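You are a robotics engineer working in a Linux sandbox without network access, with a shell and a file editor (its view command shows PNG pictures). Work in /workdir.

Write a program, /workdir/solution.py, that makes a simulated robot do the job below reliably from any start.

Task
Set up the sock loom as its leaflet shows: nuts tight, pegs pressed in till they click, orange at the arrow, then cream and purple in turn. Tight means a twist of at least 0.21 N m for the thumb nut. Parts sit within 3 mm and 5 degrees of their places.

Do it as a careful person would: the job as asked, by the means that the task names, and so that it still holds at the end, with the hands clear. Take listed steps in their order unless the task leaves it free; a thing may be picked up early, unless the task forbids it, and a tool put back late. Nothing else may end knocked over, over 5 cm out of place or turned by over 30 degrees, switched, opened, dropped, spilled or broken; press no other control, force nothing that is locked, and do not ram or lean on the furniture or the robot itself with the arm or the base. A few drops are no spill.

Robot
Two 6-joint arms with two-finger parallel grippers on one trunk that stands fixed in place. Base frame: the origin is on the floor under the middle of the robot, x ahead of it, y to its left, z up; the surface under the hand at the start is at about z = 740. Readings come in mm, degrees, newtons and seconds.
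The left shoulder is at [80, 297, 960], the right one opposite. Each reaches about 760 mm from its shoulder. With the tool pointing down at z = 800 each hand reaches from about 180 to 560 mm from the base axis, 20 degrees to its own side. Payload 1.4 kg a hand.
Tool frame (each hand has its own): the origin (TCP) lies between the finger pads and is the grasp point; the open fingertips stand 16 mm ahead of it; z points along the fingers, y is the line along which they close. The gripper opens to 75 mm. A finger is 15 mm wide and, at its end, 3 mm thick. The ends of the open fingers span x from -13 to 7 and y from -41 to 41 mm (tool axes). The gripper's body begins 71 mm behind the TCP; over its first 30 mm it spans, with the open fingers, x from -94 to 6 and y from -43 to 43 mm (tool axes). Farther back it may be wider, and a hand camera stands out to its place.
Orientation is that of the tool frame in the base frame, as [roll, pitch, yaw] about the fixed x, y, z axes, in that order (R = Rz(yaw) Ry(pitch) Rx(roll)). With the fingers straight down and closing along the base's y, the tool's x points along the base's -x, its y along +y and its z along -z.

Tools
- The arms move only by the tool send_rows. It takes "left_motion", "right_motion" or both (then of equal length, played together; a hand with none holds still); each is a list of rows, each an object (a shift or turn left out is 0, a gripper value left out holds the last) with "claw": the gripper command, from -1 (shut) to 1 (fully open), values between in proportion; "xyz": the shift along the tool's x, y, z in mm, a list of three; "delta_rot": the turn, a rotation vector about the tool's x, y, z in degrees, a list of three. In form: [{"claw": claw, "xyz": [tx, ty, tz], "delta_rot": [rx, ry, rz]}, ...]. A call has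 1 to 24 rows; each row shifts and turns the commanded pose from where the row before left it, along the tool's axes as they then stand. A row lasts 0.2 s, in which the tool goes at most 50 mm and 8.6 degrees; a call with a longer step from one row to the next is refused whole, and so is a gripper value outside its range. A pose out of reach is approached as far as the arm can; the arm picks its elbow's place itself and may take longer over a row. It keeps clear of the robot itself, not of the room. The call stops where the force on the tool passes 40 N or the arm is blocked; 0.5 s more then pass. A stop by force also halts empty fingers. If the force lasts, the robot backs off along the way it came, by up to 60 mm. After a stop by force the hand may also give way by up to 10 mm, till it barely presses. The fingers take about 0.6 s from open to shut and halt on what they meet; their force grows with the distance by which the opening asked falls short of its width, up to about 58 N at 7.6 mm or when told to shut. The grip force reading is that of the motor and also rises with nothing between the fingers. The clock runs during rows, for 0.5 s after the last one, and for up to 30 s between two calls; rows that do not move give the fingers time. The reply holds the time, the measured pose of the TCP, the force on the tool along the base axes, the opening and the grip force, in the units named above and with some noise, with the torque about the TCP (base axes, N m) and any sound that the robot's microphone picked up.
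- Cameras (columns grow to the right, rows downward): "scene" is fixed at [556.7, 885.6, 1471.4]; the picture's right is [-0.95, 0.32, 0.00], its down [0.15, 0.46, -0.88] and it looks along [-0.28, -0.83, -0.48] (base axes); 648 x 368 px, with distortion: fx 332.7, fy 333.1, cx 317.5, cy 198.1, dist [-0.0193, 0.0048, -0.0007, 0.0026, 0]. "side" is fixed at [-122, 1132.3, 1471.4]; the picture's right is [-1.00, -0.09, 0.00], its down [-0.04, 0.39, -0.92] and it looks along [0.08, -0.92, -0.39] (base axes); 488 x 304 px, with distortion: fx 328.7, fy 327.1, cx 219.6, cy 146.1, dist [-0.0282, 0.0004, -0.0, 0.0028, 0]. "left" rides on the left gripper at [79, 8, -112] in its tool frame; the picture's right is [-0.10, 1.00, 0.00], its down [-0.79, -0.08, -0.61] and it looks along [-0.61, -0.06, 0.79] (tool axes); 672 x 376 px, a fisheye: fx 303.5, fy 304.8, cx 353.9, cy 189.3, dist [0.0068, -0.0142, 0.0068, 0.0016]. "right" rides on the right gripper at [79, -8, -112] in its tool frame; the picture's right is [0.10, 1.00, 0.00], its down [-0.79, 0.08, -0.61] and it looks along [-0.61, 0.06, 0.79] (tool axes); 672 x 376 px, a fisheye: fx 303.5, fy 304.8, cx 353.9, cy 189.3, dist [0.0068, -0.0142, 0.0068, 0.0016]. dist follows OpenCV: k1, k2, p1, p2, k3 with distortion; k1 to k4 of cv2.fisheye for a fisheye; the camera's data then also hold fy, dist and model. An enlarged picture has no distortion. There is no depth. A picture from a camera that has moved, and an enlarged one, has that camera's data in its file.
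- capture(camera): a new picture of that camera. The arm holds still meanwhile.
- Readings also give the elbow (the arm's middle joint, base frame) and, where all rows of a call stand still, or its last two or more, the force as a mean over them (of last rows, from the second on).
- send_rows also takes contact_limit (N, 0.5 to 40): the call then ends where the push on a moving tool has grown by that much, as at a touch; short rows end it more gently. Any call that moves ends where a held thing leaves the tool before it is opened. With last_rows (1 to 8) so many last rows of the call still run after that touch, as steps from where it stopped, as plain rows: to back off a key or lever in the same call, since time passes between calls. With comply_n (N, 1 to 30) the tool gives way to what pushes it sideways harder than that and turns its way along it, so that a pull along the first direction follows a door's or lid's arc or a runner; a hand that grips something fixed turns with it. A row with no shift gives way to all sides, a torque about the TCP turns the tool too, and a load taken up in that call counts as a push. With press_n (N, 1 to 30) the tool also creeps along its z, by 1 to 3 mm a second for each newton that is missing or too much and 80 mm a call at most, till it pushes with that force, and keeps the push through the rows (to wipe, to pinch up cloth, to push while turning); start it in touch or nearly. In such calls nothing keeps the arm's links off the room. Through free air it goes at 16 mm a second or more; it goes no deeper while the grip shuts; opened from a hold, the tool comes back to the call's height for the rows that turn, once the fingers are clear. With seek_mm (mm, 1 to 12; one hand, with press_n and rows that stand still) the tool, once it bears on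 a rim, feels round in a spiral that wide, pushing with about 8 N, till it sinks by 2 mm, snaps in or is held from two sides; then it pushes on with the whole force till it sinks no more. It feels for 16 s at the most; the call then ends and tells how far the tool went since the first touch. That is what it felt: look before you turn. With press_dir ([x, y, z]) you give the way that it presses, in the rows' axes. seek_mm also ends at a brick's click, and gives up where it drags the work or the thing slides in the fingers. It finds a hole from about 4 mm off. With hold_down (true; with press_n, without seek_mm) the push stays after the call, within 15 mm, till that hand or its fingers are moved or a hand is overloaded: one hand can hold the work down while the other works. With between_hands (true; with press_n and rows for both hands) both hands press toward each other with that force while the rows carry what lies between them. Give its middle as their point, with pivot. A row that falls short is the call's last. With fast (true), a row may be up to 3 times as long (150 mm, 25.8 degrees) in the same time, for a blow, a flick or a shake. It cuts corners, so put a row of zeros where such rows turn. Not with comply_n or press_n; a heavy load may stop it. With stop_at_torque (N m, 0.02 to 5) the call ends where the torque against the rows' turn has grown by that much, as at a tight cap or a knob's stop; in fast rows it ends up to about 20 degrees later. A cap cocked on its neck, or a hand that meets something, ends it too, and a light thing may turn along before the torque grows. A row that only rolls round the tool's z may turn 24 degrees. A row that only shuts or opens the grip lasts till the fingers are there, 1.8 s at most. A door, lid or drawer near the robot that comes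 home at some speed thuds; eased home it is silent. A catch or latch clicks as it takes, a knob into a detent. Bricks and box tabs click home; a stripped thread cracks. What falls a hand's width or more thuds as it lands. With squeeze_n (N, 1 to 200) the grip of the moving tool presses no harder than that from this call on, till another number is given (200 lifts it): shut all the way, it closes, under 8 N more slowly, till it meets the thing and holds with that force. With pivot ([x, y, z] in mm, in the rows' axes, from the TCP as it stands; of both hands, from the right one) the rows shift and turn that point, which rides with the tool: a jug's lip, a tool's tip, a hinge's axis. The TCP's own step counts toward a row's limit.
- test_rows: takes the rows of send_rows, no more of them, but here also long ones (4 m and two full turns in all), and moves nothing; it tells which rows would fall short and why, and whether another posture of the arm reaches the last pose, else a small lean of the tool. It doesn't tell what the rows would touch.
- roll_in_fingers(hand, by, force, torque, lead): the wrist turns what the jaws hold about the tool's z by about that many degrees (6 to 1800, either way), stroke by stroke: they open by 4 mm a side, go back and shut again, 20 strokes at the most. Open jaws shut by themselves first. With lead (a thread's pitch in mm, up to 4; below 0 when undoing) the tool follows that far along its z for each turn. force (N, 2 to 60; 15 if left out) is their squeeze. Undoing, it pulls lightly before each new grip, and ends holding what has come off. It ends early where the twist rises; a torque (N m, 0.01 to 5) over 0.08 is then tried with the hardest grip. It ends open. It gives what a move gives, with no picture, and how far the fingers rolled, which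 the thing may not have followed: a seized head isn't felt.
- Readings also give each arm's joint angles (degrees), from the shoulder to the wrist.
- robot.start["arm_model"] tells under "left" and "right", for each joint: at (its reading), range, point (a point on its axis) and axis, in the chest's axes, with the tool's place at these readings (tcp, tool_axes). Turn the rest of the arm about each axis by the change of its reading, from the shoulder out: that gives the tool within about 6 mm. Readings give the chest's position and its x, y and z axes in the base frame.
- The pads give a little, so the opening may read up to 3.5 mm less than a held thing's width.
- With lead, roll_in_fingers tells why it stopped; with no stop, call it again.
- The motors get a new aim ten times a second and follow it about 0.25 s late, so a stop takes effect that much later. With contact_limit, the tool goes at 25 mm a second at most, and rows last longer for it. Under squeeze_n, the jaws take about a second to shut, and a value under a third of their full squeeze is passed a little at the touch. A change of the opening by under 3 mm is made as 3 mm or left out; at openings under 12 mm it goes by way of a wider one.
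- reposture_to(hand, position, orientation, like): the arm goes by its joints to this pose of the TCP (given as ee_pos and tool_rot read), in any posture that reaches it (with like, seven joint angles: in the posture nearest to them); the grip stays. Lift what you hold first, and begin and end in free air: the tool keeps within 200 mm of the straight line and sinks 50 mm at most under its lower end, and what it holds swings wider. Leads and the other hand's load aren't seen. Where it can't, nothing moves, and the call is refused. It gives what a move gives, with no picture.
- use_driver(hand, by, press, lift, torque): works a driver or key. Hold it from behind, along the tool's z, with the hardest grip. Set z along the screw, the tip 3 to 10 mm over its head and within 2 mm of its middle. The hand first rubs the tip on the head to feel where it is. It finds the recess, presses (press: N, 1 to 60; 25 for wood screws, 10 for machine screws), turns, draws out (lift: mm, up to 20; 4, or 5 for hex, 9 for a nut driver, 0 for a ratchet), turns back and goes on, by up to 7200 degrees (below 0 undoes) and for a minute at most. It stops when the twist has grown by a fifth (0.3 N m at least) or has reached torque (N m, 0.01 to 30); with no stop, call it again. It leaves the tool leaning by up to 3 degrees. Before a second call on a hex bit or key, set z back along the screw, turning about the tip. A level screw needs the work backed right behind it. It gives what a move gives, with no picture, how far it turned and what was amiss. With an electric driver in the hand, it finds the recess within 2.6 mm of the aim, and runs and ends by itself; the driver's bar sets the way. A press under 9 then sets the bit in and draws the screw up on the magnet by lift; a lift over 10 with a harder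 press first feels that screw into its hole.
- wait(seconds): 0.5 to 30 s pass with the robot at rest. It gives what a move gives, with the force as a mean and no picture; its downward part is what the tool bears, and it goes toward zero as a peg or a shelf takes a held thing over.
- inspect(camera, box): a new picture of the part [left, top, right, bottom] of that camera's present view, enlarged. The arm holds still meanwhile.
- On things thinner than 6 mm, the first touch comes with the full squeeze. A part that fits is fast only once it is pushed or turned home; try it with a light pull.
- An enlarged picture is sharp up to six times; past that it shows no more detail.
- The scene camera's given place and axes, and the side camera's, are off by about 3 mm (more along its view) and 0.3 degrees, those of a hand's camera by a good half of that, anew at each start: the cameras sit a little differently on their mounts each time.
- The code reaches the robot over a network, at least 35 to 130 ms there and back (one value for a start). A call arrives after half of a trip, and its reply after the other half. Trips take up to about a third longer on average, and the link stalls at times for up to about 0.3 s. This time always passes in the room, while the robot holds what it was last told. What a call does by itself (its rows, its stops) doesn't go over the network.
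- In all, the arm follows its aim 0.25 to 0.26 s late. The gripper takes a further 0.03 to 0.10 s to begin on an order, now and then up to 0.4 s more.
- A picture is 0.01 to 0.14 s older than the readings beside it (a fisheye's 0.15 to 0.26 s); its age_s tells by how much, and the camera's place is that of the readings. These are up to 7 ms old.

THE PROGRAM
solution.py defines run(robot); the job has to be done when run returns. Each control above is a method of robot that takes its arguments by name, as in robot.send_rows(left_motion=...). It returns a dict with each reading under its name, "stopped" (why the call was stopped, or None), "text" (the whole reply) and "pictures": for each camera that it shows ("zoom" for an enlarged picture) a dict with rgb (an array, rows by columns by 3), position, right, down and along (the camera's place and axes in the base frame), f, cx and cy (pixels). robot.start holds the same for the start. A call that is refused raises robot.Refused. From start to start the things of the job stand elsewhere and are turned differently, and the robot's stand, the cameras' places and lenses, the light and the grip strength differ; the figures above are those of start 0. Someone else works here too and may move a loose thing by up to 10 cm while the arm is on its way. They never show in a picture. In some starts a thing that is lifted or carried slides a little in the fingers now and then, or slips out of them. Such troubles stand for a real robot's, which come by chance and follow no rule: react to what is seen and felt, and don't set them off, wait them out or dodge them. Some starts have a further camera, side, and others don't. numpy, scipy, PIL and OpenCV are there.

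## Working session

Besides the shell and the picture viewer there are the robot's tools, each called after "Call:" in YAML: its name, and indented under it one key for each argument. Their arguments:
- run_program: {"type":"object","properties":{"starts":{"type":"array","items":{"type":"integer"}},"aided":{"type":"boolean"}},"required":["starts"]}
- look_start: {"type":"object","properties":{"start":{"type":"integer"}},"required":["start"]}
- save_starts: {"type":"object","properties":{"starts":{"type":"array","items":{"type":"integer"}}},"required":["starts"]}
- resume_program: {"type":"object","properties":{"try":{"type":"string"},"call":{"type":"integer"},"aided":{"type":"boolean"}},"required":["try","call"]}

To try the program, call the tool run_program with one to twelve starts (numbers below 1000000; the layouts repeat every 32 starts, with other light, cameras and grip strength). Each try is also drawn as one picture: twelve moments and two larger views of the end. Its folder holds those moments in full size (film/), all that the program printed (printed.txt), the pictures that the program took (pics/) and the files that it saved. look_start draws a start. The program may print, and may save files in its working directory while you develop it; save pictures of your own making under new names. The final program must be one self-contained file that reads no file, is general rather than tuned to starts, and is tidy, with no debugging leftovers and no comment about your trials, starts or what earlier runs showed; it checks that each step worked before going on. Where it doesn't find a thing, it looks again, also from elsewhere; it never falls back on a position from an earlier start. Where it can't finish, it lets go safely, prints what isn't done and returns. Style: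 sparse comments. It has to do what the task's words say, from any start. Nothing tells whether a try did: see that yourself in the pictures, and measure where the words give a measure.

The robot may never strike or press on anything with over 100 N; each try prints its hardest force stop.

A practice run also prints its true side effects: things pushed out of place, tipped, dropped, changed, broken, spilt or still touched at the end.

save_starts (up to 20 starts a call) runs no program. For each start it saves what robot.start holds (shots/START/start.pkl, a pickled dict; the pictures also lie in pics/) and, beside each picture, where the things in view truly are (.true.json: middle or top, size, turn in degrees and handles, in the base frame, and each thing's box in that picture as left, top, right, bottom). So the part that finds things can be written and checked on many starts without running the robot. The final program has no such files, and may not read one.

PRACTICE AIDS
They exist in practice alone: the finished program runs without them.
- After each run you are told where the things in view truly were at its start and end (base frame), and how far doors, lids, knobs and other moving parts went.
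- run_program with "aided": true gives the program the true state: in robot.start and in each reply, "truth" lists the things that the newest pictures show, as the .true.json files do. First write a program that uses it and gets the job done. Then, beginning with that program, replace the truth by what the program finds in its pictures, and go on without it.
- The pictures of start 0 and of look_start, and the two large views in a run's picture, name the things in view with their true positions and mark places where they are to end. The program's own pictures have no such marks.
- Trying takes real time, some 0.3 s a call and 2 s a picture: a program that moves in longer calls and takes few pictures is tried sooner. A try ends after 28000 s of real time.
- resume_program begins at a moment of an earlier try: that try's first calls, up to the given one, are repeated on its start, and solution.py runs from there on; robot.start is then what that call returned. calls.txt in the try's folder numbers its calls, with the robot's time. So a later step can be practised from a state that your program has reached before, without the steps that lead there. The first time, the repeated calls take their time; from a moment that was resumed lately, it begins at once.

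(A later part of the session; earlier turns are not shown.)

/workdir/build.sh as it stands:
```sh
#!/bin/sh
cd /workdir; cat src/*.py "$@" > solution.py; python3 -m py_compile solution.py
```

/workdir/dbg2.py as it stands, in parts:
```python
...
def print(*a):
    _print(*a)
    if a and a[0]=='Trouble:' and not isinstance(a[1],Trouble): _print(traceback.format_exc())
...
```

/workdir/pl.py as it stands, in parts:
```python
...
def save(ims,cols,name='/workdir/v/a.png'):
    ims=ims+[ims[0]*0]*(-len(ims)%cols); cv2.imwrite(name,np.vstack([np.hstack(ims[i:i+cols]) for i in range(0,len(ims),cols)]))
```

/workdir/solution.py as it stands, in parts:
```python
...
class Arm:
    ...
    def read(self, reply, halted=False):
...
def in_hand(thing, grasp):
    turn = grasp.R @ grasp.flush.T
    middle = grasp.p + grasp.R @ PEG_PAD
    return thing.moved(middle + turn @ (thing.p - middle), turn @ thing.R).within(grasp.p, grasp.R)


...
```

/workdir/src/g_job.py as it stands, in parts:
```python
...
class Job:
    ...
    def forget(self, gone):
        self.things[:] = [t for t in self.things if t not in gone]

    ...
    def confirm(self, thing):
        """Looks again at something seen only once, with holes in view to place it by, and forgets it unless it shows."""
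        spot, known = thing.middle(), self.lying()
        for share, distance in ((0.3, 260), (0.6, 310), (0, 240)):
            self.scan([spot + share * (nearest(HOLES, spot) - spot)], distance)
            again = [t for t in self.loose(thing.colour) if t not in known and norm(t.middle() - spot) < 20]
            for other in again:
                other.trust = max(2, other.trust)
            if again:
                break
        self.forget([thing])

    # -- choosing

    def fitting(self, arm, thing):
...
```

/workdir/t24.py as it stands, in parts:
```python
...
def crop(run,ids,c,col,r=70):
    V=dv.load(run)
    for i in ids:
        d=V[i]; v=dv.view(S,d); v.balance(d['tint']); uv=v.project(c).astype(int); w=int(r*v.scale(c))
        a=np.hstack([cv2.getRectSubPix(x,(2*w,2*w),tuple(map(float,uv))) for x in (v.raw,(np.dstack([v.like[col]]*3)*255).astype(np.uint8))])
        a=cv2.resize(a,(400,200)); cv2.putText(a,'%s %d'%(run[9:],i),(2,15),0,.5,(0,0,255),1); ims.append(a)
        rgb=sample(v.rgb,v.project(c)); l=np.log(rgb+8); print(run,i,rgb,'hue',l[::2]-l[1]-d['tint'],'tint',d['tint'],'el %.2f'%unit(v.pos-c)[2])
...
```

```bash
cd /workdir && python3 - <<'E'
p='src/g_job.py'
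s=open(p).read()
old="""        self.forget([thing])
        arm.held = in_hand(thing, grasp._replace(p=p, R=R))
"""
new="""        self.forget([thing])
        self.searches[thing.colour] = min(self.searches[thing.colour], 6)  # it may yet be dropped
        arm.held = in_hand(thing, grasp._replace(p=p, R=R))
"""
assert s.count(old)==1
open(p,'w').write(s.replace(old,new))
E
cp -r src old/src_048; ./build.sh; cp solution.py old/solution_048.py
python3 -c "import solution; print(solution.run, list(solution.PLACES))"
grep -n "open(\|pickle\|truth\|imwrite\|\.save" solution.py; grep -n "plain\|FAINT" solution.py; ls runs | tail -20; ls runs | sed 's/.*start//' | sort -n | uniq | tail -8
```

```text
<function run at 0x7eff6eed11c0> ['brown', 'brass', 'orange', 'purple', 'cream']
202:        self.fixed, self.trust, self.plain = False, 1, False
344:        """The camera's colour cast, in a list that is empty unless the mat shows it plainly."""
440:    """Pairs dark spots with the kit's holes, growing each guess as far as one camera pose explains it."""
494:FAINT = 0.33  # enough to keep something that was once plainly seen
1508:                thing.plain = thing.score > 0.75 or any(t.plain for t in same)
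1515:            elif not thing.plain or fit(view, thing, (2, 2, 0.4), (1.5, 1.5, 3)).score < FAINT:
044_start2063
044_start2064
044_start2067
044_start2071
044_start2073
044_start2075
045_start28
045_start29
045_start30
045_start3073
045_start3075
045_start3077
045_start3080
045_start3085
045_start3092
045_start3094
045_start3096
045_start31
046_start28
047_start28
3073
3075
3077
3080
3085
3092
3094
3096
```

Call:
run_program:
  starts: [4124,4096,4098,4102,4105,4108,4110,4113,4117,4122]

```text
start 4124: the program ran to its end; ended at 2519 s after 1431 calls; force stops 0; side effects: none; picture: runs/048_start4124/film.png
truly, at the start (base frame, mm): loom bridge middle [333.0, 158.0, 755.0], turned -94.0 degrees; loom bridge middle [381.0, -286.0, 757.0], turned -174.0 degrees; thumb nut middle [383.0, -15.0, 758.0], turned -104.0 degrees; thumb nut middle [417.0, -143.0, 758.0], turned -84.0 degrees; loom peg middle [465.0, 272.0, 758.0], turned -140.0 degrees; loom peg middle [470.0, -496.0, 757.0], turned 173.0 degrees; loom peg middle [440.0, 140.0, 758.0], turned 154.0 degrees; loom peg middle [395.0, -365.0, 779.0], turned -90.0 degrees; loom peg middle [429.0, 230.0, 779.0], turned -90.0 degrees; loom peg middle [380.0, -465.0, 758.0], turned -171.0 degrees; loom peg middle [463.0, 185.0, 779.0], turned -90.0 degrees; loom peg middle [463.0, -365.0, 779.0], turned -90.0 degrees; loom peg middle [504.0, 143.0, 758.0], turned -74.0 degrees; loom peg middle [531.0, -365.0, 779.0], turned -90.0 degrees; loom peg middle [611.0, 291.0, 758.0], turned 148.0 degrees; loom peg middle [515.0, -473.0, 758.0], turned 145.0 degrees
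truly, at the end (base frame, mm): loom bridge middle [539.0, 63.0, 765.0], turned 90.0 degrees; loom bridge middle [539.0, -243.0, 765.0], turned -90.0 degrees; thumb nut middle [539.0, 83.0, 778.0], turned -22.0 degrees; thumb nut middle [539.0, -263.0, 778.0], turned -42.0 degrees; loom peg middle [506.0, 0.0, 787.0], turned 161.0 degrees; loom peg middle [506.0, -30.0, 787.0], turned -163.0 degrees; loom peg middle [572.0, -180.0, 787.0], turned 177.0 degrees; loom peg middle [506.0, -150.0, 787.0], turned 33.0 degrees; loom peg middle [506.0, -60.0, 787.0], turned -69.0 degrees; loom peg middle [572.0, -30.0, 787.0], turned -149.0 degrees; loom peg middle [572.0, 0.0, 787.0], turned -14.0 degrees; loom peg middle [539.0, -209.0, 787.0], turned 25.0 degrees; loom peg middle [506.0, -180.0, 787.0], turned 180.0 degrees; loom peg middle [506.0, -90.0, 787.0], turned -93.0 degrees; loom peg middle [506.0, -120.0, 787.0], turned 153.0 degrees; loom peg middle [572.0, -90.0, 787.0], turned -142.0 degrees
Trouble: the fingers do not get down
Trouble: stopped in row 5 (right hand): the held thing left the tool; the commanded pose is now the measured one
The loom is set up.

start 4096: the program ran to its end; ended at 2394 s after 1288 calls; force stops 0; side effects: none; picture: runs/048_start4096/film.png
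truly, at the start (base frame, mm): loom bridge middle [257.0, 87.0, 757.0], turned 77.0 degrees; loom bridge middle [305.0, -237.0, 757.0], turned -90.0 degrees; thumb nut middle [315.0, -50.0, 758.0], turned -90.0 degrees; thumb nut middle [299.0, -102.0, 758.0], turned 110.0 degrees; loom peg middle [375.0, 328.0, 754.0], turned 88.0 degrees; loom peg middle [421.0, -482.0, 758.0], turned 11.0 degrees; loom peg middle [309.0, 139.0, 758.0], turned -177.0 degrees; loom peg middle [290.0, -312.0, 758.0], turned 176.0 degrees; loom peg middle [340.0, 268.0, 758.0], turned 76.0 degrees; loom peg middle [310.0, -447.0, 758.0], turned -99.0 degrees; loom peg middle [352.0, 151.0, 758.0], turned 109.0 degrees; loom peg middle [338.0, -336.0, 758.0], turned -95.0 degrees; loom peg middle [431.0, 185.0, 779.0], turned -90.0 degrees; loom peg middle [431.0, -365.0, 779.0], turned -90.0 degrees; loom peg middle [459.0, 291.0, 758.0], turned 96.0 degrees; loom peg middle [460.0, -458.0, 758.0], turned 142.0 degrees
truly, at the end (base frame, mm): loom bridge middle [440.0, 63.0, 765.0], turned 90.0 degrees; loom bridge middle [440.0, -243.0, 765.0], turned -90.0 degrees; thumb nut middle [441.0, 83.0, 778.0], turned -6.0 degrees; thumb nut middle [440.0, -263.0, 778.0], turned 97.0 degrees; loom peg middle [407.0, 1.0, 787.0], turned 152.0 degrees; loom peg middle [407.0, -89.0, 787.0], turned 34.0 degrees; loom peg middle [407.0, -119.0, 787.0], turned 144.0 degrees; loom peg middle [473.0, -90.0, 787.0], turned -167.0 degrees; loom peg middle [473.0, -180.0, 787.0], turned 32.0 degrees; loom peg middle [407.0, -29.0, 787.0], turned -137.0 degrees; loom peg middle [473.0, -120.0, 787.0], turned -83.0 degrees; loom peg middle [440.0, 29.0, 787.0], turned 99.0 degrees; loom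 peg middle [407.0, -59.0, 787.0], turned -32.0 degrees; loom peg middle [473.0, -150.0, 787.0], turned 36.0 degrees; loom peg middle [473.0, 0.0, 787.0], turned 127.0 degrees; loom peg middle [407.0, -149.0, 787.0], turned 38.0 degrees
Trouble: the fingers do not get down
The loom is set up.

start 4098: the program ran to its end; ended at 2612 s after 1469 calls; force stops 1, the hardest at 40 N; side effects: none; picture: runs/048_start4098/film.png
truly, at the start (base frame, mm): loom bridge middle [281.0, -63.0, 754.0], turned -85.0 degrees; loom bridge middle [355.0, -238.0, 757.0], turned -90.0 degrees; thumb nut middle [381.0, -36.0, 758.0], turned -81.0 degrees; thumb nut middle [387.0, -132.0, 758.0], turned 166.0 degrees; loom peg middle [411.0, 294.0, 758.0], turned -168.0 degrees; loom peg middle [469.0, -511.0, 754.0], turned 19.0 degrees; loom peg middle [347.0, 108.0, 758.0], turned -121.0 degrees; loom peg middle [381.0, -321.0, 758.0], turned -38.0 degrees; loom peg middle [306.0, 271.0, 758.0], turned -46.0 degrees; loom peg middle [341.0, -472.0, 758.0], turned -13.0 degrees; loom peg middle [416.0, 143.0, 758.0], turned -105.0 degrees; loom peg middle [439.0, -323.0, 758.0], turned 48.0 degrees; loom peg middle [490.0, 151.0, 758.0], turned -85.0 degrees; loom peg middle [481.0, -365.0, 779.0], turned -90.0 degrees; loom peg middle [463.0, 290.0, 758.0], turned -93.0 degrees; loom peg middle [515.0, -410.0, 779.0], turned -90.0 degrees
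truly, at the end (base frame, mm): loom bridge middle [489.0, 63.0, 765.0], turned 90.0 degrees; loom bridge middle [489.0, -243.0, 765.0], turned -90.0 degrees; thumb nut middle [489.0, 83.0, 778.0], turned -26.0 degrees; thumb nut middle [489.0, -263.0, 778.0], turned 153.0 degrees; loom peg middle [456.0, 0.0, 787.0], turned 156.0 degrees; loom peg middle [521.0, -30.0, 787.0], turned 122.0 degrees; loom peg middle [456.0, -120.0, 787.0], turned 149.0 degrees; loom peg middle [456.0, -30.0, 787.0], turned -143.0 degrees; loom peg middle [522.0, 0.0, 787.0], turned 163.0 degrees; loom peg middle [522.0, -150.0, 787.0], turned -148.0 degrees; loom peg middle [522.0, -120.0, 787.0], turned 154.0 degrees; loom peg middle [489.0, 29.0, 787.0], turned -5.0 degrees; loom peg middle [522.0, -180.0, 787.0], turned -151.0 degrees; loom peg middle [456.0, -150.0, 787.0], turned 36.0 degrees; loom peg middle [522.0, -60.0, 787.0], turned 157.0 degrees; loom peg middle [456.0, -90.0, 787.0], turned -45.0 degrees
Trouble: the cream peg is not where it was
Trouble: stopped in row 2 (right hand): the held thing left the tool; the commanded pose is now the measured one
The loom is set up.

start 4102: the program ran to its end; ended at 2514 s after 1403 calls; force stops 0; side effects: none; picture: runs/048_start4102/film.png
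truly, at the start (base frame, mm): loom bridge middle [255.0, 62.0, 757.0], turned -90.0 degrees; loom bridge middle [501.0, -222.0, 757.0], turned -108.0 degrees; thumb nut middle [265.0, -50.0, 758.0], turned -90.0 degrees; thumb nut middle [252.0, -146.0, 758.0], turned -43.0 degrees; loom peg middle [361.0, 340.0, 747.0], turned 79.0 degrees; loom peg middle [382.0, -547.0, 747.0], turned -65.0 degrees; loom peg middle [210.0, 213.0, 758.0], turned -166.0 degrees; loom peg middle [245.0, -365.0, 779.0], turned -90.0 degrees; loom peg middle [287.0, 303.0, 758.0], turned -9.0 degrees; loom peg middle [241.0, -535.0, 747.0], turned 89.0 degrees; loom peg middle [313.0, 185.0, 779.0], turned -90.0 degrees; loom peg middle [306.0, -335.0, 758.0], turned -90.0 degrees; loom peg middle [381.0, 185.0, 779.0], turned -90.0 degrees; loom peg middle [381.0, -365.0, 779.0], turned -90.0 degrees; loom peg middle [466.0, 296.0, 758.0], turned -105.0 degrees; loom peg middle [430.0, -483.0, 758.0], turned -112.0 degrees
truly, at the end (base frame, mm): loom bridge middle [390.0, -242.0, 765.0], turned -90.0 degrees; loom bridge middle [390.0, 64.0, 765.0], turned 90.0 degrees; thumb nut middle [389.0, -262.0, 778.0], turned -102.0 degrees; thumb nut middle [389.0, 84.0, 778.0], turned -111.0 degrees; loom peg middle [356.0, 1.0, 787.0], turned 90.0 degrees; loom peg middle [356.0, -89.0, 787.0], turned 100.0 degrees; loom peg middle [422.0, -179.0, 787.0], turned 124.0 degrees; loom peg middle [356.0, -29.0, 787.0], turned 87.0 degrees; loom peg middle [356.0, -119.0, 787.0], turned 110.0 degrees; loom peg middle [422.0, -89.0, 787.0], turned -176.0 degrees; loom peg middle [422.0, 1.0, 787.0], turned -10.0 degrees; loom peg middle [390.0, 30.0, 787.0], turned 155.0 degrees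; loom peg middle [356.0, -59.0, 787.0], turned -20.0 degrees; loom peg middle [422.0, -149.0, 787.0], turned 38.0 degrees; loom peg middle [422.0, -59.0, 787.0], turned -60.0 degrees; loom peg middle [356.0, -149.0, 787.0], turned -137.0 degrees
Trouble: the bridge is not where it was
Trouble: the pose is out of reach
Trouble: the fingers do not get down
Trouble: the fingers did not shut on the cream peg
Trouble: the arm fell short of its aim
The loom is set up.

start 4105: the program ran to its end; ended at 963 s after 470 calls; force stops 0; side effects: none; picture: runs/048_start4105/film.png
truly, at the start (base frame, mm): loom bridge middle [386.0, 120.0, 756.0], turned -104.0 degrees; loom bridge middle [684.0, -95.0, 757.0], turned -93.0 degrees; thumb nut middle [460.0, 50.0, 758.0], turned -54.0 degrees; thumb nut middle [432.0, -39.0, 758.0], turned -171.0 degrees; loom peg middle [581.0, 323.0, 758.0], turned -145.0 degrees; loom peg middle [547.0, -360.0, 779.0], turned -90.0 degrees; loom peg middle [482.0, 182.0, 758.0], turned 27.0 degrees; loom peg middle [445.0, -315.0, 779.0], turned -90.0 degrees; loom peg middle [459.0, 327.0, 758.0], turned 151.0 degrees; loom peg middle [487.0, -392.0, 758.0], turned -99.0 degrees; loom peg middle [520.0, 189.0, 758.0], turned 151.0 degrees; loom peg middle [513.0, -315.0, 779.0], turned -90.0 degrees; loom peg middle [578.0, 193.0, 758.0], turned 142.0 degrees; loom peg middle [560.0, -275.0, 758.0], turned -141.0 degrees; loom peg middle [642.0, 312.0, 758.0], turned -87.0 degrees; loom peg middle [563.0, -424.0, 758.0], turned 126.0 degrees
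truly, at the end (base frame, mm): loom bridge middle [590.0, 113.0, 765.0], turned 90.0 degrees; loom bridge middle [733.0, -90.0, 756.0], turned -90.0 degrees; thumb nut middle [460.0, 50.0, 758.0], turned -54.0 degrees; thumb nut middle [432.0, -39.0, 758.0], turned -171.0 degrees; loom peg middle [581.0, 323.0, 758.0], turned -145.0 degrees; loom peg middle [547.0, -360.0, 779.0], turned -90.0 degrees; loom peg middle [483.0, 182.0, 758.0], turned 27.0 degrees; loom peg middle [445.0, -315.0, 779.0], turned -90.0 degrees; loom peg middle [459.0, 327.0, 758.0], turned 151.0 degrees; loom peg middle [487.0, -392.0, 758.0], turned -99.0 degrees; loom peg middle [520.0, 189.0, 758.0], turned 151.0 degrees; loom peg middle [513.0, -315.0, 779.0], turned -90.0 degrees; loom peg middle [578.0, 193.0, 758.0], turned 142.0 degrees; loom peg middle [560.0, -276.0, 758.0], turned -134.0 degrees; loom peg middle [642.0, 312.0, 758.0], turned -87.0 degrees; loom peg middle [563.0, -424.0, 758.0], turned 126.0 degrees
Trouble: the fingers do not get down
Trouble: the fingers did not shut on the bridge
Trouble: the fingers did not shut on the bridge
Trouble: the fingers did not shut on the bridge
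Trouble: no bridge can be taken
Trouble: the fingers did not shut on the bridge
Trouble: no bridge can be taken
Trouble: no bridge can be taken
Trouble: no bridge can be taken
Not done: 1 x bridge not fitted; 2 x thumb nut not fitted; 1 x orange peg not fitted; 7 x purple peg not fitted; 8 x cream peg not fitted; a thumb nut not tight; a thumb nut not tight

start 4108: the program ran to its end; ended at 2622 s after 1482 calls; force stops 0; side effects: none; picture: runs/048_start4108/film.png
truly, at the start (base frame, mm): loom bridge middle [277.0, -54.0, 757.0], turned 39.0 degrees; loom bridge middle [541.0, -261.0, 757.0], turned 95.0 degrees; thumb nut middle [347.0, -214.0, 758.0], turned -89.0 degrees; thumb nut middle [301.0, -234.0, 758.0], turned -78.0 degrees; loom peg middle [387.0, 112.0, 758.0], turned 100.0 degrees; loom peg middle [383.0, -607.0, 758.0], turned -132.0 degrees; loom peg middle [264.0, 53.0, 758.0], turned -176.0 degrees; loom peg middle [290.0, -479.0, 758.0], turned -114.0 degrees; loom peg middle [324.0, 134.0, 758.0], turned -137.0 degrees; loom peg middle [308.0, -597.0, 758.0], turned 80.0 degrees; loom peg middle [444.0, -20.0, 762.0], turned 6.0 degrees; loom peg middle [363.0, -515.0, 779.0], turned -90.0 degrees; loom peg middle [477.0, -4.0, 758.0], turned -120.0 degrees; loom peg middle [456.0, -476.0, 758.0], turned 107.0 degrees; loom peg middle [471.0, 112.0, 758.0], turned 89.0 degrees; loom peg middle [458.0, -630.0, 758.0], turned -116.0 degrees
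truly, at the end (base frame, mm): loom bridge middle [440.0, -86.0, 765.0], turned 90.0 degrees; loom bridge middle [439.0, -393.0, 765.0], turned -90.0 degrees; thumb nut middle [439.0, -413.0, 778.0], turned -101.0 degrees; thumb nut middle [440.0, -67.0, 778.0], turned 130.0 degrees; loom peg middle [407.0, -150.0, 787.0], turned -141.0 degrees; loom peg middle [407.0, -180.0, 787.0], turned 8.0 degrees; loom peg middle [407.0, -330.0, 788.0], turned 161.0 degrees; loom peg middle [473.0, -240.0, 787.0], turned 170.0 degrees; loom peg middle [407.0, -270.0, 787.0], turned 18.0 degrees; loom peg middle [407.0, -240.0, 787.0], turned 175.0 degrees; loom peg middle [473.0, -150.0, 787.0], turned 96.0 degrees; loom peg middle [440.0, -120.0, 787.0], turned 71.0 degrees; loom peg middle [473.0, -270.0, 787.0], turned 168.0 degrees; loom peg middle [407.0, -300.0, 787.0], turned 129.0 degrees; loom peg middle [473.0, -330.0, 787.0], turned 10.0 degrees; loom peg middle [473.0, -300.0, 787.0], turned -16.0 degrees
The loom is set up.

start 4110: the program ran to its end; ended at 2754 s after 1569 calls; force stops 0; side effects: none; picture: runs/048_start4110/film.png
truly, at the start (base frame, mm): loom bridge middle [416.0, 102.0, 757.0], turned 52.0 degrees; loom bridge middle [405.0, -238.0, 757.0], turned -90.0 degrees; thumb nut middle [433.0, -24.0, 758.0], turned -7.0 degrees; thumb nut middle [403.0, -153.0, 758.0], turned 160.0 degrees; loom peg middle [496.0, 329.0, 753.0], turned 128.0 degrees; loom peg middle [514.0, -462.0, 758.0], turned -61.0 degrees; loom peg middle [395.0, 185.0, 779.0], turned -90.0 degrees; loom peg middle [419.0, -308.0, 758.0], turned 151.0 degrees; loom peg middle [314.0, 238.0, 748.0], turned -16.0 degrees; loom peg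 middle [397.0, -450.0, 758.0], turned -85.0 degrees; loom peg middle [490.0, 151.0, 758.0], turned 85.0 degrees; loom peg middle [474.0, -320.0, 758.0], turned 98.0 degrees; loom peg middle [531.0, 185.0, 779.0], turned -90.0 degrees; loom peg middle [544.0, -326.0, 758.0], turned 75.0 degrees; loom peg middle [553.0, 290.0, 758.0], turned -170.0 degrees; loom peg middle [565.0, -410.0, 779.0], turned -90.0 degrees
truly, at the end (base frame, mm): loom bridge middle [539.0, 63.0, 765.0], turned 91.0 degrees; loom bridge middle [539.0, -243.0, 765.0], turned -90.0 degrees; thumb nut middle [539.0, 83.0, 778.0], turned 48.0 degrees; thumb nut middle [539.0, -263.0, 778.0], turned 88.0 degrees; loom peg middle [506.0, 0.0, 787.0], turned 161.0 degrees; loom peg middle [572.0, -150.0, 787.0], turned -138.0 degrees; loom peg middle [506.0, -180.0, 787.0], turned -136.0 degrees; loom peg middle [506.0, -90.0, 787.0], turned 40.0 degrees; loom peg middle [506.0, -120.0, 787.0], turned 8.0 degrees; loom peg middle [506.0, -30.0, 787.0], turned 16.0 degrees; loom peg middle [572.0, -180.0, 787.0], turned 119.0 degrees; loom peg middle [539.0, -209.0, 787.0], turned -154.0 degrees; loom peg middle [506.0, -60.0, 787.0], turned -53.0 degrees; loom peg middle [572.0, -90.0, 787.0], turned -171.0 degrees; loom peg middle [572.0, -60.0, 788.0], turned 157.0 degrees; loom peg middle [506.0, -150.0, 787.0], turned -56.0 degrees
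Trouble: the fingers do not get down
Trouble: the peg is not to be made out in the fingers
Trouble: the pose is out of reach
The loom is set up.

start 4113: the program ran to its end; ended at 2659 s after 1550 calls; force stops 0; side effects: none; picture: runs/048_start4113/film.png
truly, at the start (base frame, mm): loom bridge middle [305.0, 112.0, 757.0], turned -90.0 degrees; loom bridge middle [331.0, -244.0, 757.0], turned 70.0 degrees; thumb nut middle [334.0, 25.0, 758.0], turned 154.0 degrees; thumb nut middle [318.0, -95.0, 758.0], turned -61.0 degrees; loom peg middle [439.0, 324.0, 758.0], turned 57.0 degrees; loom peg middle [397.0, -360.0, 779.0], turned -90.0 degrees; loom peg middle [279.0, 192.0, 758.0], turned 122.0 degrees; loom peg middle [295.0, -315.0, 779.0], turned -90.0 degrees; loom peg middle [258.0, 281.0, 758.0], turned -11.0 degrees; loom peg middle [259.0, -388.0, 758.0], turned 180.0 degrees; loom peg middle [349.0, 199.0, 758.0], turned -110.0 degrees; loom peg middle [393.0, -282.0, 758.0], turned -86.0 degrees; loom peg middle [431.0, 235.0, 779.0], turned -90.0 degrees; loom peg middle [431.0, -315.0, 779.0], turned -90.0 degrees; loom peg middle [465.0, 280.0, 779.0], turned -90.0 degrees; loom peg middle [454.0, -472.0, 747.0], turned 118.0 degrees
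truly, at the end (base frame, mm): loom bridge middle [440.0, 113.0, 765.0], turned 90.0 degrees; loom bridge middle [439.0, -193.0, 765.0], turned -90.0 degrees; thumb nut middle [440.0, 133.0, 778.0], turned -32.0 degrees; thumb nut middle [439.0, -213.0, 778.0], turned -72.0 degrees; loom peg middle [407.0, 50.0, 787.0], turned -21.0 degrees; loom peg middle [407.0, -40.0, 787.0], turned 40.0 degrees; loom peg middle [473.0, -130.0, 787.0], turned 7.0 degrees; loom peg middle [473.0, -100.0, 787.0], turned 41.0 degrees; loom peg middle [407.0, -130.0, 787.0], turned 144.0 degrees; loom peg middle [473.0, -40.0, 787.0], turned -133.0 degrees; loom peg middle [473.0, -70.0, 788.0], turned -166.0 degrees; loom peg middle [439.0, -159.0, 787.0], turned -143.0 degrees; loom peg middle [473.0, 50.0, 787.0], turned -16.0 degrees; loom peg middle [407.0, -100.0, 787.0], turned 33.0 degrees; loom peg middle [407.0, -10.0, 787.0], turned -26.0 degrees; loom peg middle [473.0, 20.0, 787.0], turned 125.0 degrees
Trouble: the fingers did not shut on the thumb nut
Trouble: the fingers missed the nut
Trouble: the pose is out of reach
Trouble: the fingers do not get down
The loom is set up.

start 4117: the program ran to its end; ended at 3044 s after 1675 calls; force stops 0; side effects: none; picture: runs/048_start4117/film.png
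truly, at the start (base frame, mm): loom bridge middle [348.0, -76.0, 757.0], turned -96.0 degrees; loom bridge middle [657.0, -185.0, 757.0], turned -75.0 degrees; thumb nut middle [415.0, -100.0, 758.0], turned -90.0 degrees; thumb nut middle [440.0, -167.0, 758.0], turned 68.0 degrees; loom peg middle [485.0, 215.0, 758.0], turned 86.0 degrees; loom peg middle [556.0, -592.0, 747.0], turned 121.0 degrees; loom peg middle [445.0, 61.0, 758.0], turned -127.0 degrees; loom peg middle [395.0, -415.0, 779.0], turned -90.0 degrees; loom peg middle [424.0, 227.0, 758.0], turned 36.0 degrees; loom peg middle [458.0, -503.0, 758.0], turned -127.0 degrees; loom peg middle [463.0, 135.0, 779.0], turned -90.0 degrees; loom peg middle [463.0, -415.0, 779.0], turned -90.0 degrees; loom peg middle [485.0, 94.0, 758.0], turned -82.0 degrees; loom peg middle [569.0, -386.0, 758.0], turned -95.0 degrees; loom peg middle [526.0, 236.0, 758.0], turned 153.0 degrees; loom peg middle [577.0, -497.0, 758.0], turned -90.0 degrees
truly, at the end (base frame, mm): loom bridge middle [539.0, -293.0, 765.0], turned -90.0 degrees; loom bridge middle [540.0, 13.0, 765.0], turned 90.0 degrees; thumb nut middle [539.0, 33.0, 778.0], turned -69.0 degrees; thumb nut middle [539.0, -313.0, 778.0], turned 88.0 degrees; loom peg middle [506.0, -50.0, 787.0], turned -22.0 degrees; loom peg middle [506.0, -80.0, 787.0], turned -106.0 degrees; loom peg middle [506.0, -170.0, 787.0], turned -115.0 degrees; loom peg middle [506.0, -200.0, 787.0], turned 41.0 degrees; loom peg middle [572.0, -170.0, 787.0], turned -90.0 degrees; loom peg middle [572.0, -200.0, 787.0], turned 176.0 degrees; loom peg middle [506.0, -110.0, 787.0], turned -29.0 degrees; loom peg middle [539.0, -259.0, 787.0], turned 19.0 degrees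; loom peg middle [506.0, -230.0, 787.0], turned -7.0 degrees; loom peg middle [572.0, -80.0, 787.0], turned -83.0 degrees; loom peg middle [572.0, -50.0, 787.0], turned 128.0 degrees; loom peg middle [506.0, -140.0, 787.0], turned 4.0 degrees
Trouble: the fingers did not shut on the bridge
Trouble: stopped in row 2 (right hand): the held thing left the tool; the commanded pose is now the measured one
Trouble: the fingers do not get down
Trouble: stopped in row 8 (right hand): the held thing left the tool; the commanded pose is now the measured one
The loom is set up.

start 4122: the program ran to its end; ended at 2713 s after 1543 calls; force stops 0; side effects: none; picture: runs/048_start4122/film.png
truly, at the start (base frame, mm): loom bridge middle [305.0, -1.0, 757.0], turned -2.0 degrees; loom bridge middle [345.0, -256.0, 757.0], turned -31.0 degrees; thumb nut middle [373.0, -77.0, 758.0], turned -139.0 degrees; thumb nut middle [365.0, -130.0, 758.0], turned -90.0 degrees; loom peg middle [470.0, 268.0, 758.0], turned 91.0 degrees; loom peg middle [499.0, -455.0, 758.0], turned -54.0 degrees; loom peg middle [304.0, 138.0, 758.0], turned 159.0 degrees; loom peg middle [345.0, -365.0, 779.0], turned -90.0 degrees; loom peg middle [343.0, 263.0, 758.0], turned 87.0 degrees; loom peg middle [419.0, -541.0, 747.0], turned 74.0 degrees; loom peg middle [413.0, 185.0, 779.0], turned -90.0 degrees; loom peg middle [413.0, -365.0, 779.0], turned -90.0 degrees; loom peg middle [485.0, 152.0, 758.0], turned -102.0 degrees; loom peg middle [481.0, -365.0, 779.0], turned -90.0 degrees; loom peg middle [490.0, 329.0, 754.0], turned 90.0 degrees; loom peg middle [568.0, -480.0, 758.0], turned -123.0 degrees
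truly, at the end (base frame, mm): loom bridge middle [490.0, -242.0, 765.0], turned -90.0 degrees; loom bridge middle [490.0, 64.0, 765.0], turned 90.0 degrees; thumb nut middle [490.0, -262.0, 778.0], turned -153.0 degrees; thumb nut middle [490.0, 84.0, 778.0], turned -4.0 degrees; loom peg middle [457.0, 1.0, 787.0], turned 129.0 degrees; loom peg middle [523.0, -89.0, 787.0], turned -139.0 degrees; loom peg middle [457.0, -119.0, 787.0], turned 148.0 degrees; loom peg middle [457.0, -149.0, 787.0], turned 51.0 degrees; loom peg middle [523.0, -119.0, 787.0], turned 156.0 degrees; loom peg middle [457.0, -29.0, 787.0], turned 47.0 degrees; loom peg middle [457.0, -59.0, 787.0], turned -27.0 degrees; loom peg middle [490.0, -208.0, 787.0], turned 27.0 degrees; loom peg middle [523.0, -179.0, 787.0], turned -109.0 degrees; loom peg middle [457.0, -89.0, 787.0], turned 42.0 degrees; loom peg middle [523.0, -59.0, 787.0], turned -24.0 degrees; loom peg middle [523.0, -29.0, 787.0], turned -137.0 degrees
Trouble: the pose is out of reach
Trouble: the orange peg is not where it was
The loom is set up.
```

```bash
cd /workdir; cmp solution.py old/solution_048.py && echo same; ls runs/048_start4105 runs/048_start4105/film; cat runs/048_start4105/printed.txt | tail -15
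```

```text
same
runs/048_start4105:
calls.txt
film
film.png
pics
printed.txt
solution.py

runs/048_start4105/film:
00_0s.png
01_38s.png
02_69s.png
03_115s.png
04_164s.png
05_238s.png
06_298s.png
07_413s.png
08_569s.png
09_748s.png
10_833s.png
11_963s.png
Trouble: the fingers do not get down
Trouble: the fingers did not shut on the bridge
Trouble: the fingers did not shut on the bridge
Trouble: the fingers did not shut on the bridge
Trouble: no bridge can be taken
Trouble: the fingers did not shut on the bridge
Trouble: no bridge can be taken
Trouble: no bridge can be taken
Trouble: no bridge can be taken
Not done: 1 x bridge not fitted; 2 x thumb nut not fitted; 1 x orange peg not fitted; 7 x purple peg not fitted; 8 x cream peg not fitted; a thumb nut not tight; a thumb nut not tight
```

View /workdir/runs/048_start4105/film.png

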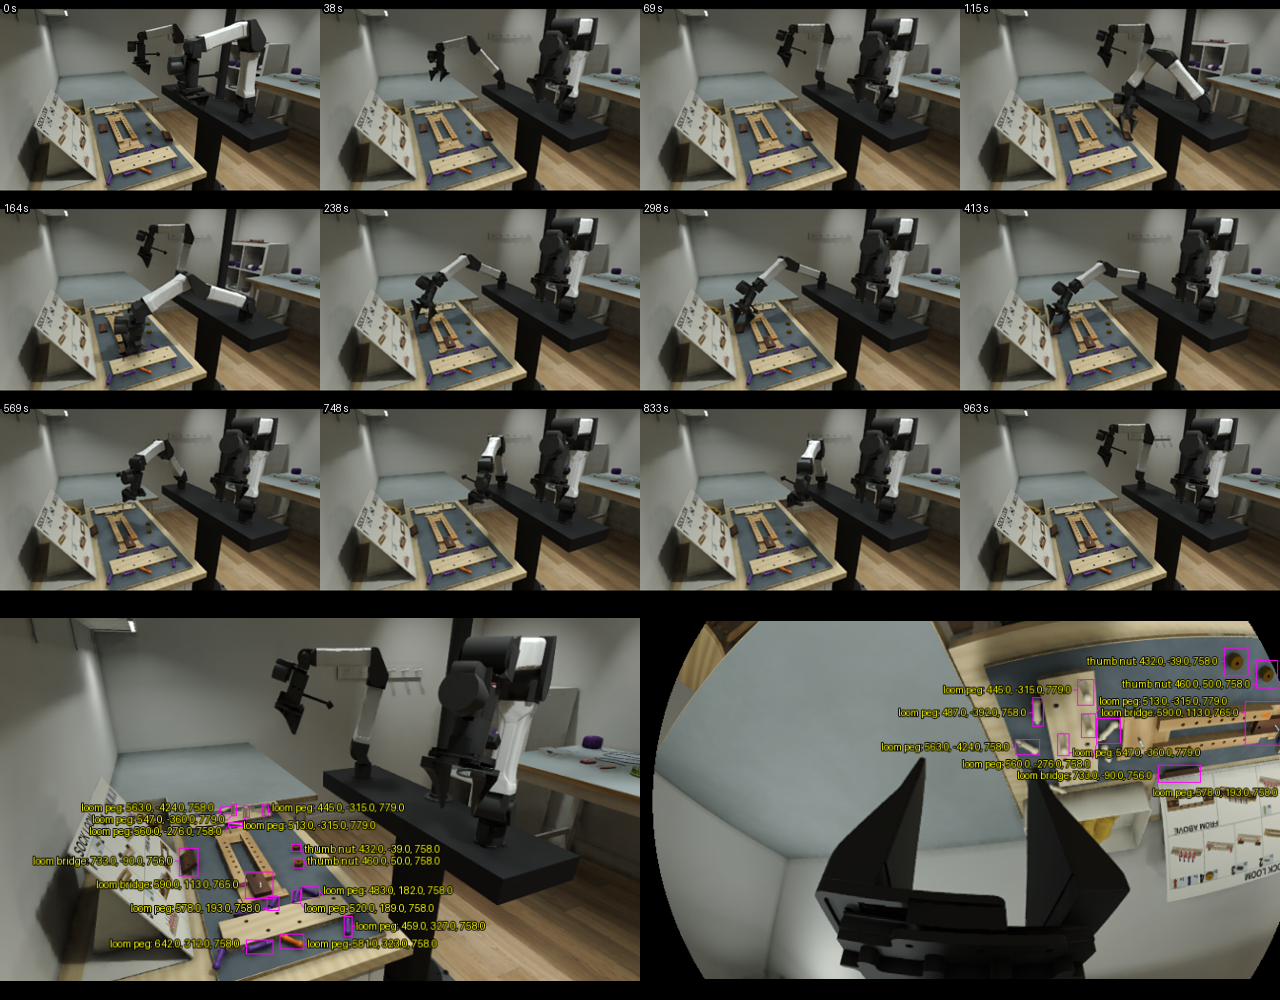

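Call:
look_start:
  start: 4105

```text
time_s: 0.0
left_ee_pos: [306.8, 247.1, 968.0]
left_tool_rot: [-179.2, 0.2, 179.4]
left_ft_force: [-0.1, -0.2, -0.8]
left_torque: [-0.02, -0.03, -0.02]
left_width: 75.0
left_grasp_force: 0.0
left_joint angles: [9.9, 4.9, 0.0, 102.2, 72.6, 89.2, 9.4]
left_elbow: [101.9, 293.1, 1223.0]
right_ee_pos: [303.9, -386.3, 989.9]
right_tool_rot: [179.8, -1.2, 179.1]
right_ft_force: [0.2, -0.8, 0.9]
right_torque: [0.0, -0.01, 0.01]
right_width: 75.0
right_grasp_force: 0.0
right_joint angles: [-16.8, 7.3, 0.0, 94.7, 79.1, 90.1, -15.9]
right_elbow: [110.9, -314.9, 1221.8]
chest position: [0.1, 0.2, 960.0]
chest axes: [[1.0, 0.0, 0.0], [0.0, 1.0, 0.0], [0.0, 0.0, 1.0]]
pictures: runs/049_start4105/pics/000_scene.png, runs/049_start4105/pics/000_right.png, runs/049_start4105/pics/000_left.png, runs/049_start4105/pics/000_side.png
```

```bash
cd /workdir && python3 - <<'E'
from PIL import Image, ImageDraw
import glob, json, numpy as np
starts=[4124,4096,4098,4102,4108,4110,4113,4117,4122]
mid={4124:(539,-90),4096:(440,-90),4098:(489,-90),4102:(390,-89),4108:(440,-240),4110:(539,-90),4113:(440,-40),4117:(539,-140),4122:(490,-89)}
W,H=672,376
m=Image.new('RGB',(3*W,3*H))
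for i,s in enumerate(starts):
    f=sorted(glob.glob(f'runs/048_start{s}/pics/*.png'), key=lambda n:int(n.split('/')[-1].split('_')[0]))
    print(s,len(f),f[-2:])
    im=Image.open(f[-1]).convert('RGB').resize((W,H))
    ImageDraw.Draw(im).text((5,5),str(s),fill='yellow')
    m.paste(im,((i%3)*W,(i//3)*H))
m.save('v/end048.png')
m=Image.new('RGB',(3*640,3*364))
for i,s in enumerate(starts):
    im=Image.open(sorted(glob.glob(f'runs/048_start{s}/film/*.png'))[-1]).convert('RGB')
    w,h=im.size
    im=im.crop((int(w*.18),int(h*.46),int(w*.72),h)).resize((640,364),Image.LANCZOS)
    ImageDraw.Draw(im).text((5,5),str(s),fill='yellow')
    m.paste(im,((i%3)*640,(i//3)*364))
m.save('v/end048b.png')
E
grep -n -i "stop" runs/048_start4098/calls.txt | cut -c1-260 | head; for s in 4124 4096 4098 4102 4108 4110 4113 4117 4122; do echo $s $(grep -c -i "snap" runs/048_start$s/calls.txt) $(grep -c -i "thud\|crack" runs/048_start$s/calls.txt) $(grep -c "held thing left" runs/048_start$s/calls.txt) $(grep -c "held thing left" runs/048_start$s/printed.txt); done; head -c 600 runs/048_start4098/calls.txt
```

```text
4124 198 ['runs/048_start4124/pics/1500_zoom.png', 'runs/048_start4124/pics/1502_zoom.png']
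4096 183 ['runs/048_start4096/pics/1355_zoom.png', 'runs/048_start4096/pics/1357_zoom.png']
4098 220 ['runs/048_start4098/pics/1538_zoom.png', 'runs/048_start4098/pics/1540_zoom.png']
4102 195 ['runs/048_start4102/pics/1472_zoom.png', 'runs/048_start4102/pics/1474_zoom.png']
4108 218 ['runs/048_start4108/pics/1551_zoom.png', 'runs/048_start4108/pics/1553_zoom.png']
4110 216 ['runs/048_start4110/pics/1639_zoom.png', 'runs/048_start4110/pics/1641_zoom.png']
4113 223 ['runs/048_start4113/pics/1620_zoom.png', 'runs/048_start4113/pics/1623_zoom.png']
4117 245 ['runs/048_start4117/pics/1746_zoom.png', 'runs/048_start4117/pics/1748_zoom.png']
4122 207 ['runs/048_start4122/pics/1614_zoom.png', 'runs/048_start4122/pics/1616_zoom.png']
4124 0 0 0 1
4096 0 0 0 0
4098 0 0 0 1
4102 0 0 0 0
4108 0 0 0 0
4110 0 0 0 0
4113 0 0 0 0
4117 0 0 0 2
4122 0 0 0 0
1 0.8 s reposture_to
2 1.6 s reposture_to
3 3.8 s send_rows
4 6.5 s send_rows
5 6.6 s inspect
6 9.2 s send_rows
7 9.3 s inspect
8 12.5 s send_rows
9 12.6 s inspect
10 15.5 s send_rows
11 15.6 s inspect
12 19.2 s send_rows
13 21.6 s send_rows
14 21.7 s inspect
15 24.3 s send_rows
16 24.4 s inspect
17 27.5 s send_rows
18 27.6 s inspect
19 30.5 s send_rows
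20 30.6 s inspect
21 34.1 s send_rows
22 34.2 s inspect
23 37.6 s send_rows
24 37.8 s inspect
25 42.1 s send_rows
26 42.2 s inspect
27 46.1 s send_rows
28 46.2 s inspect
29 50.4 s send_rows
30 50.5 s inspect
31 54.4 s send_rows
32 54.5 s inspec
```

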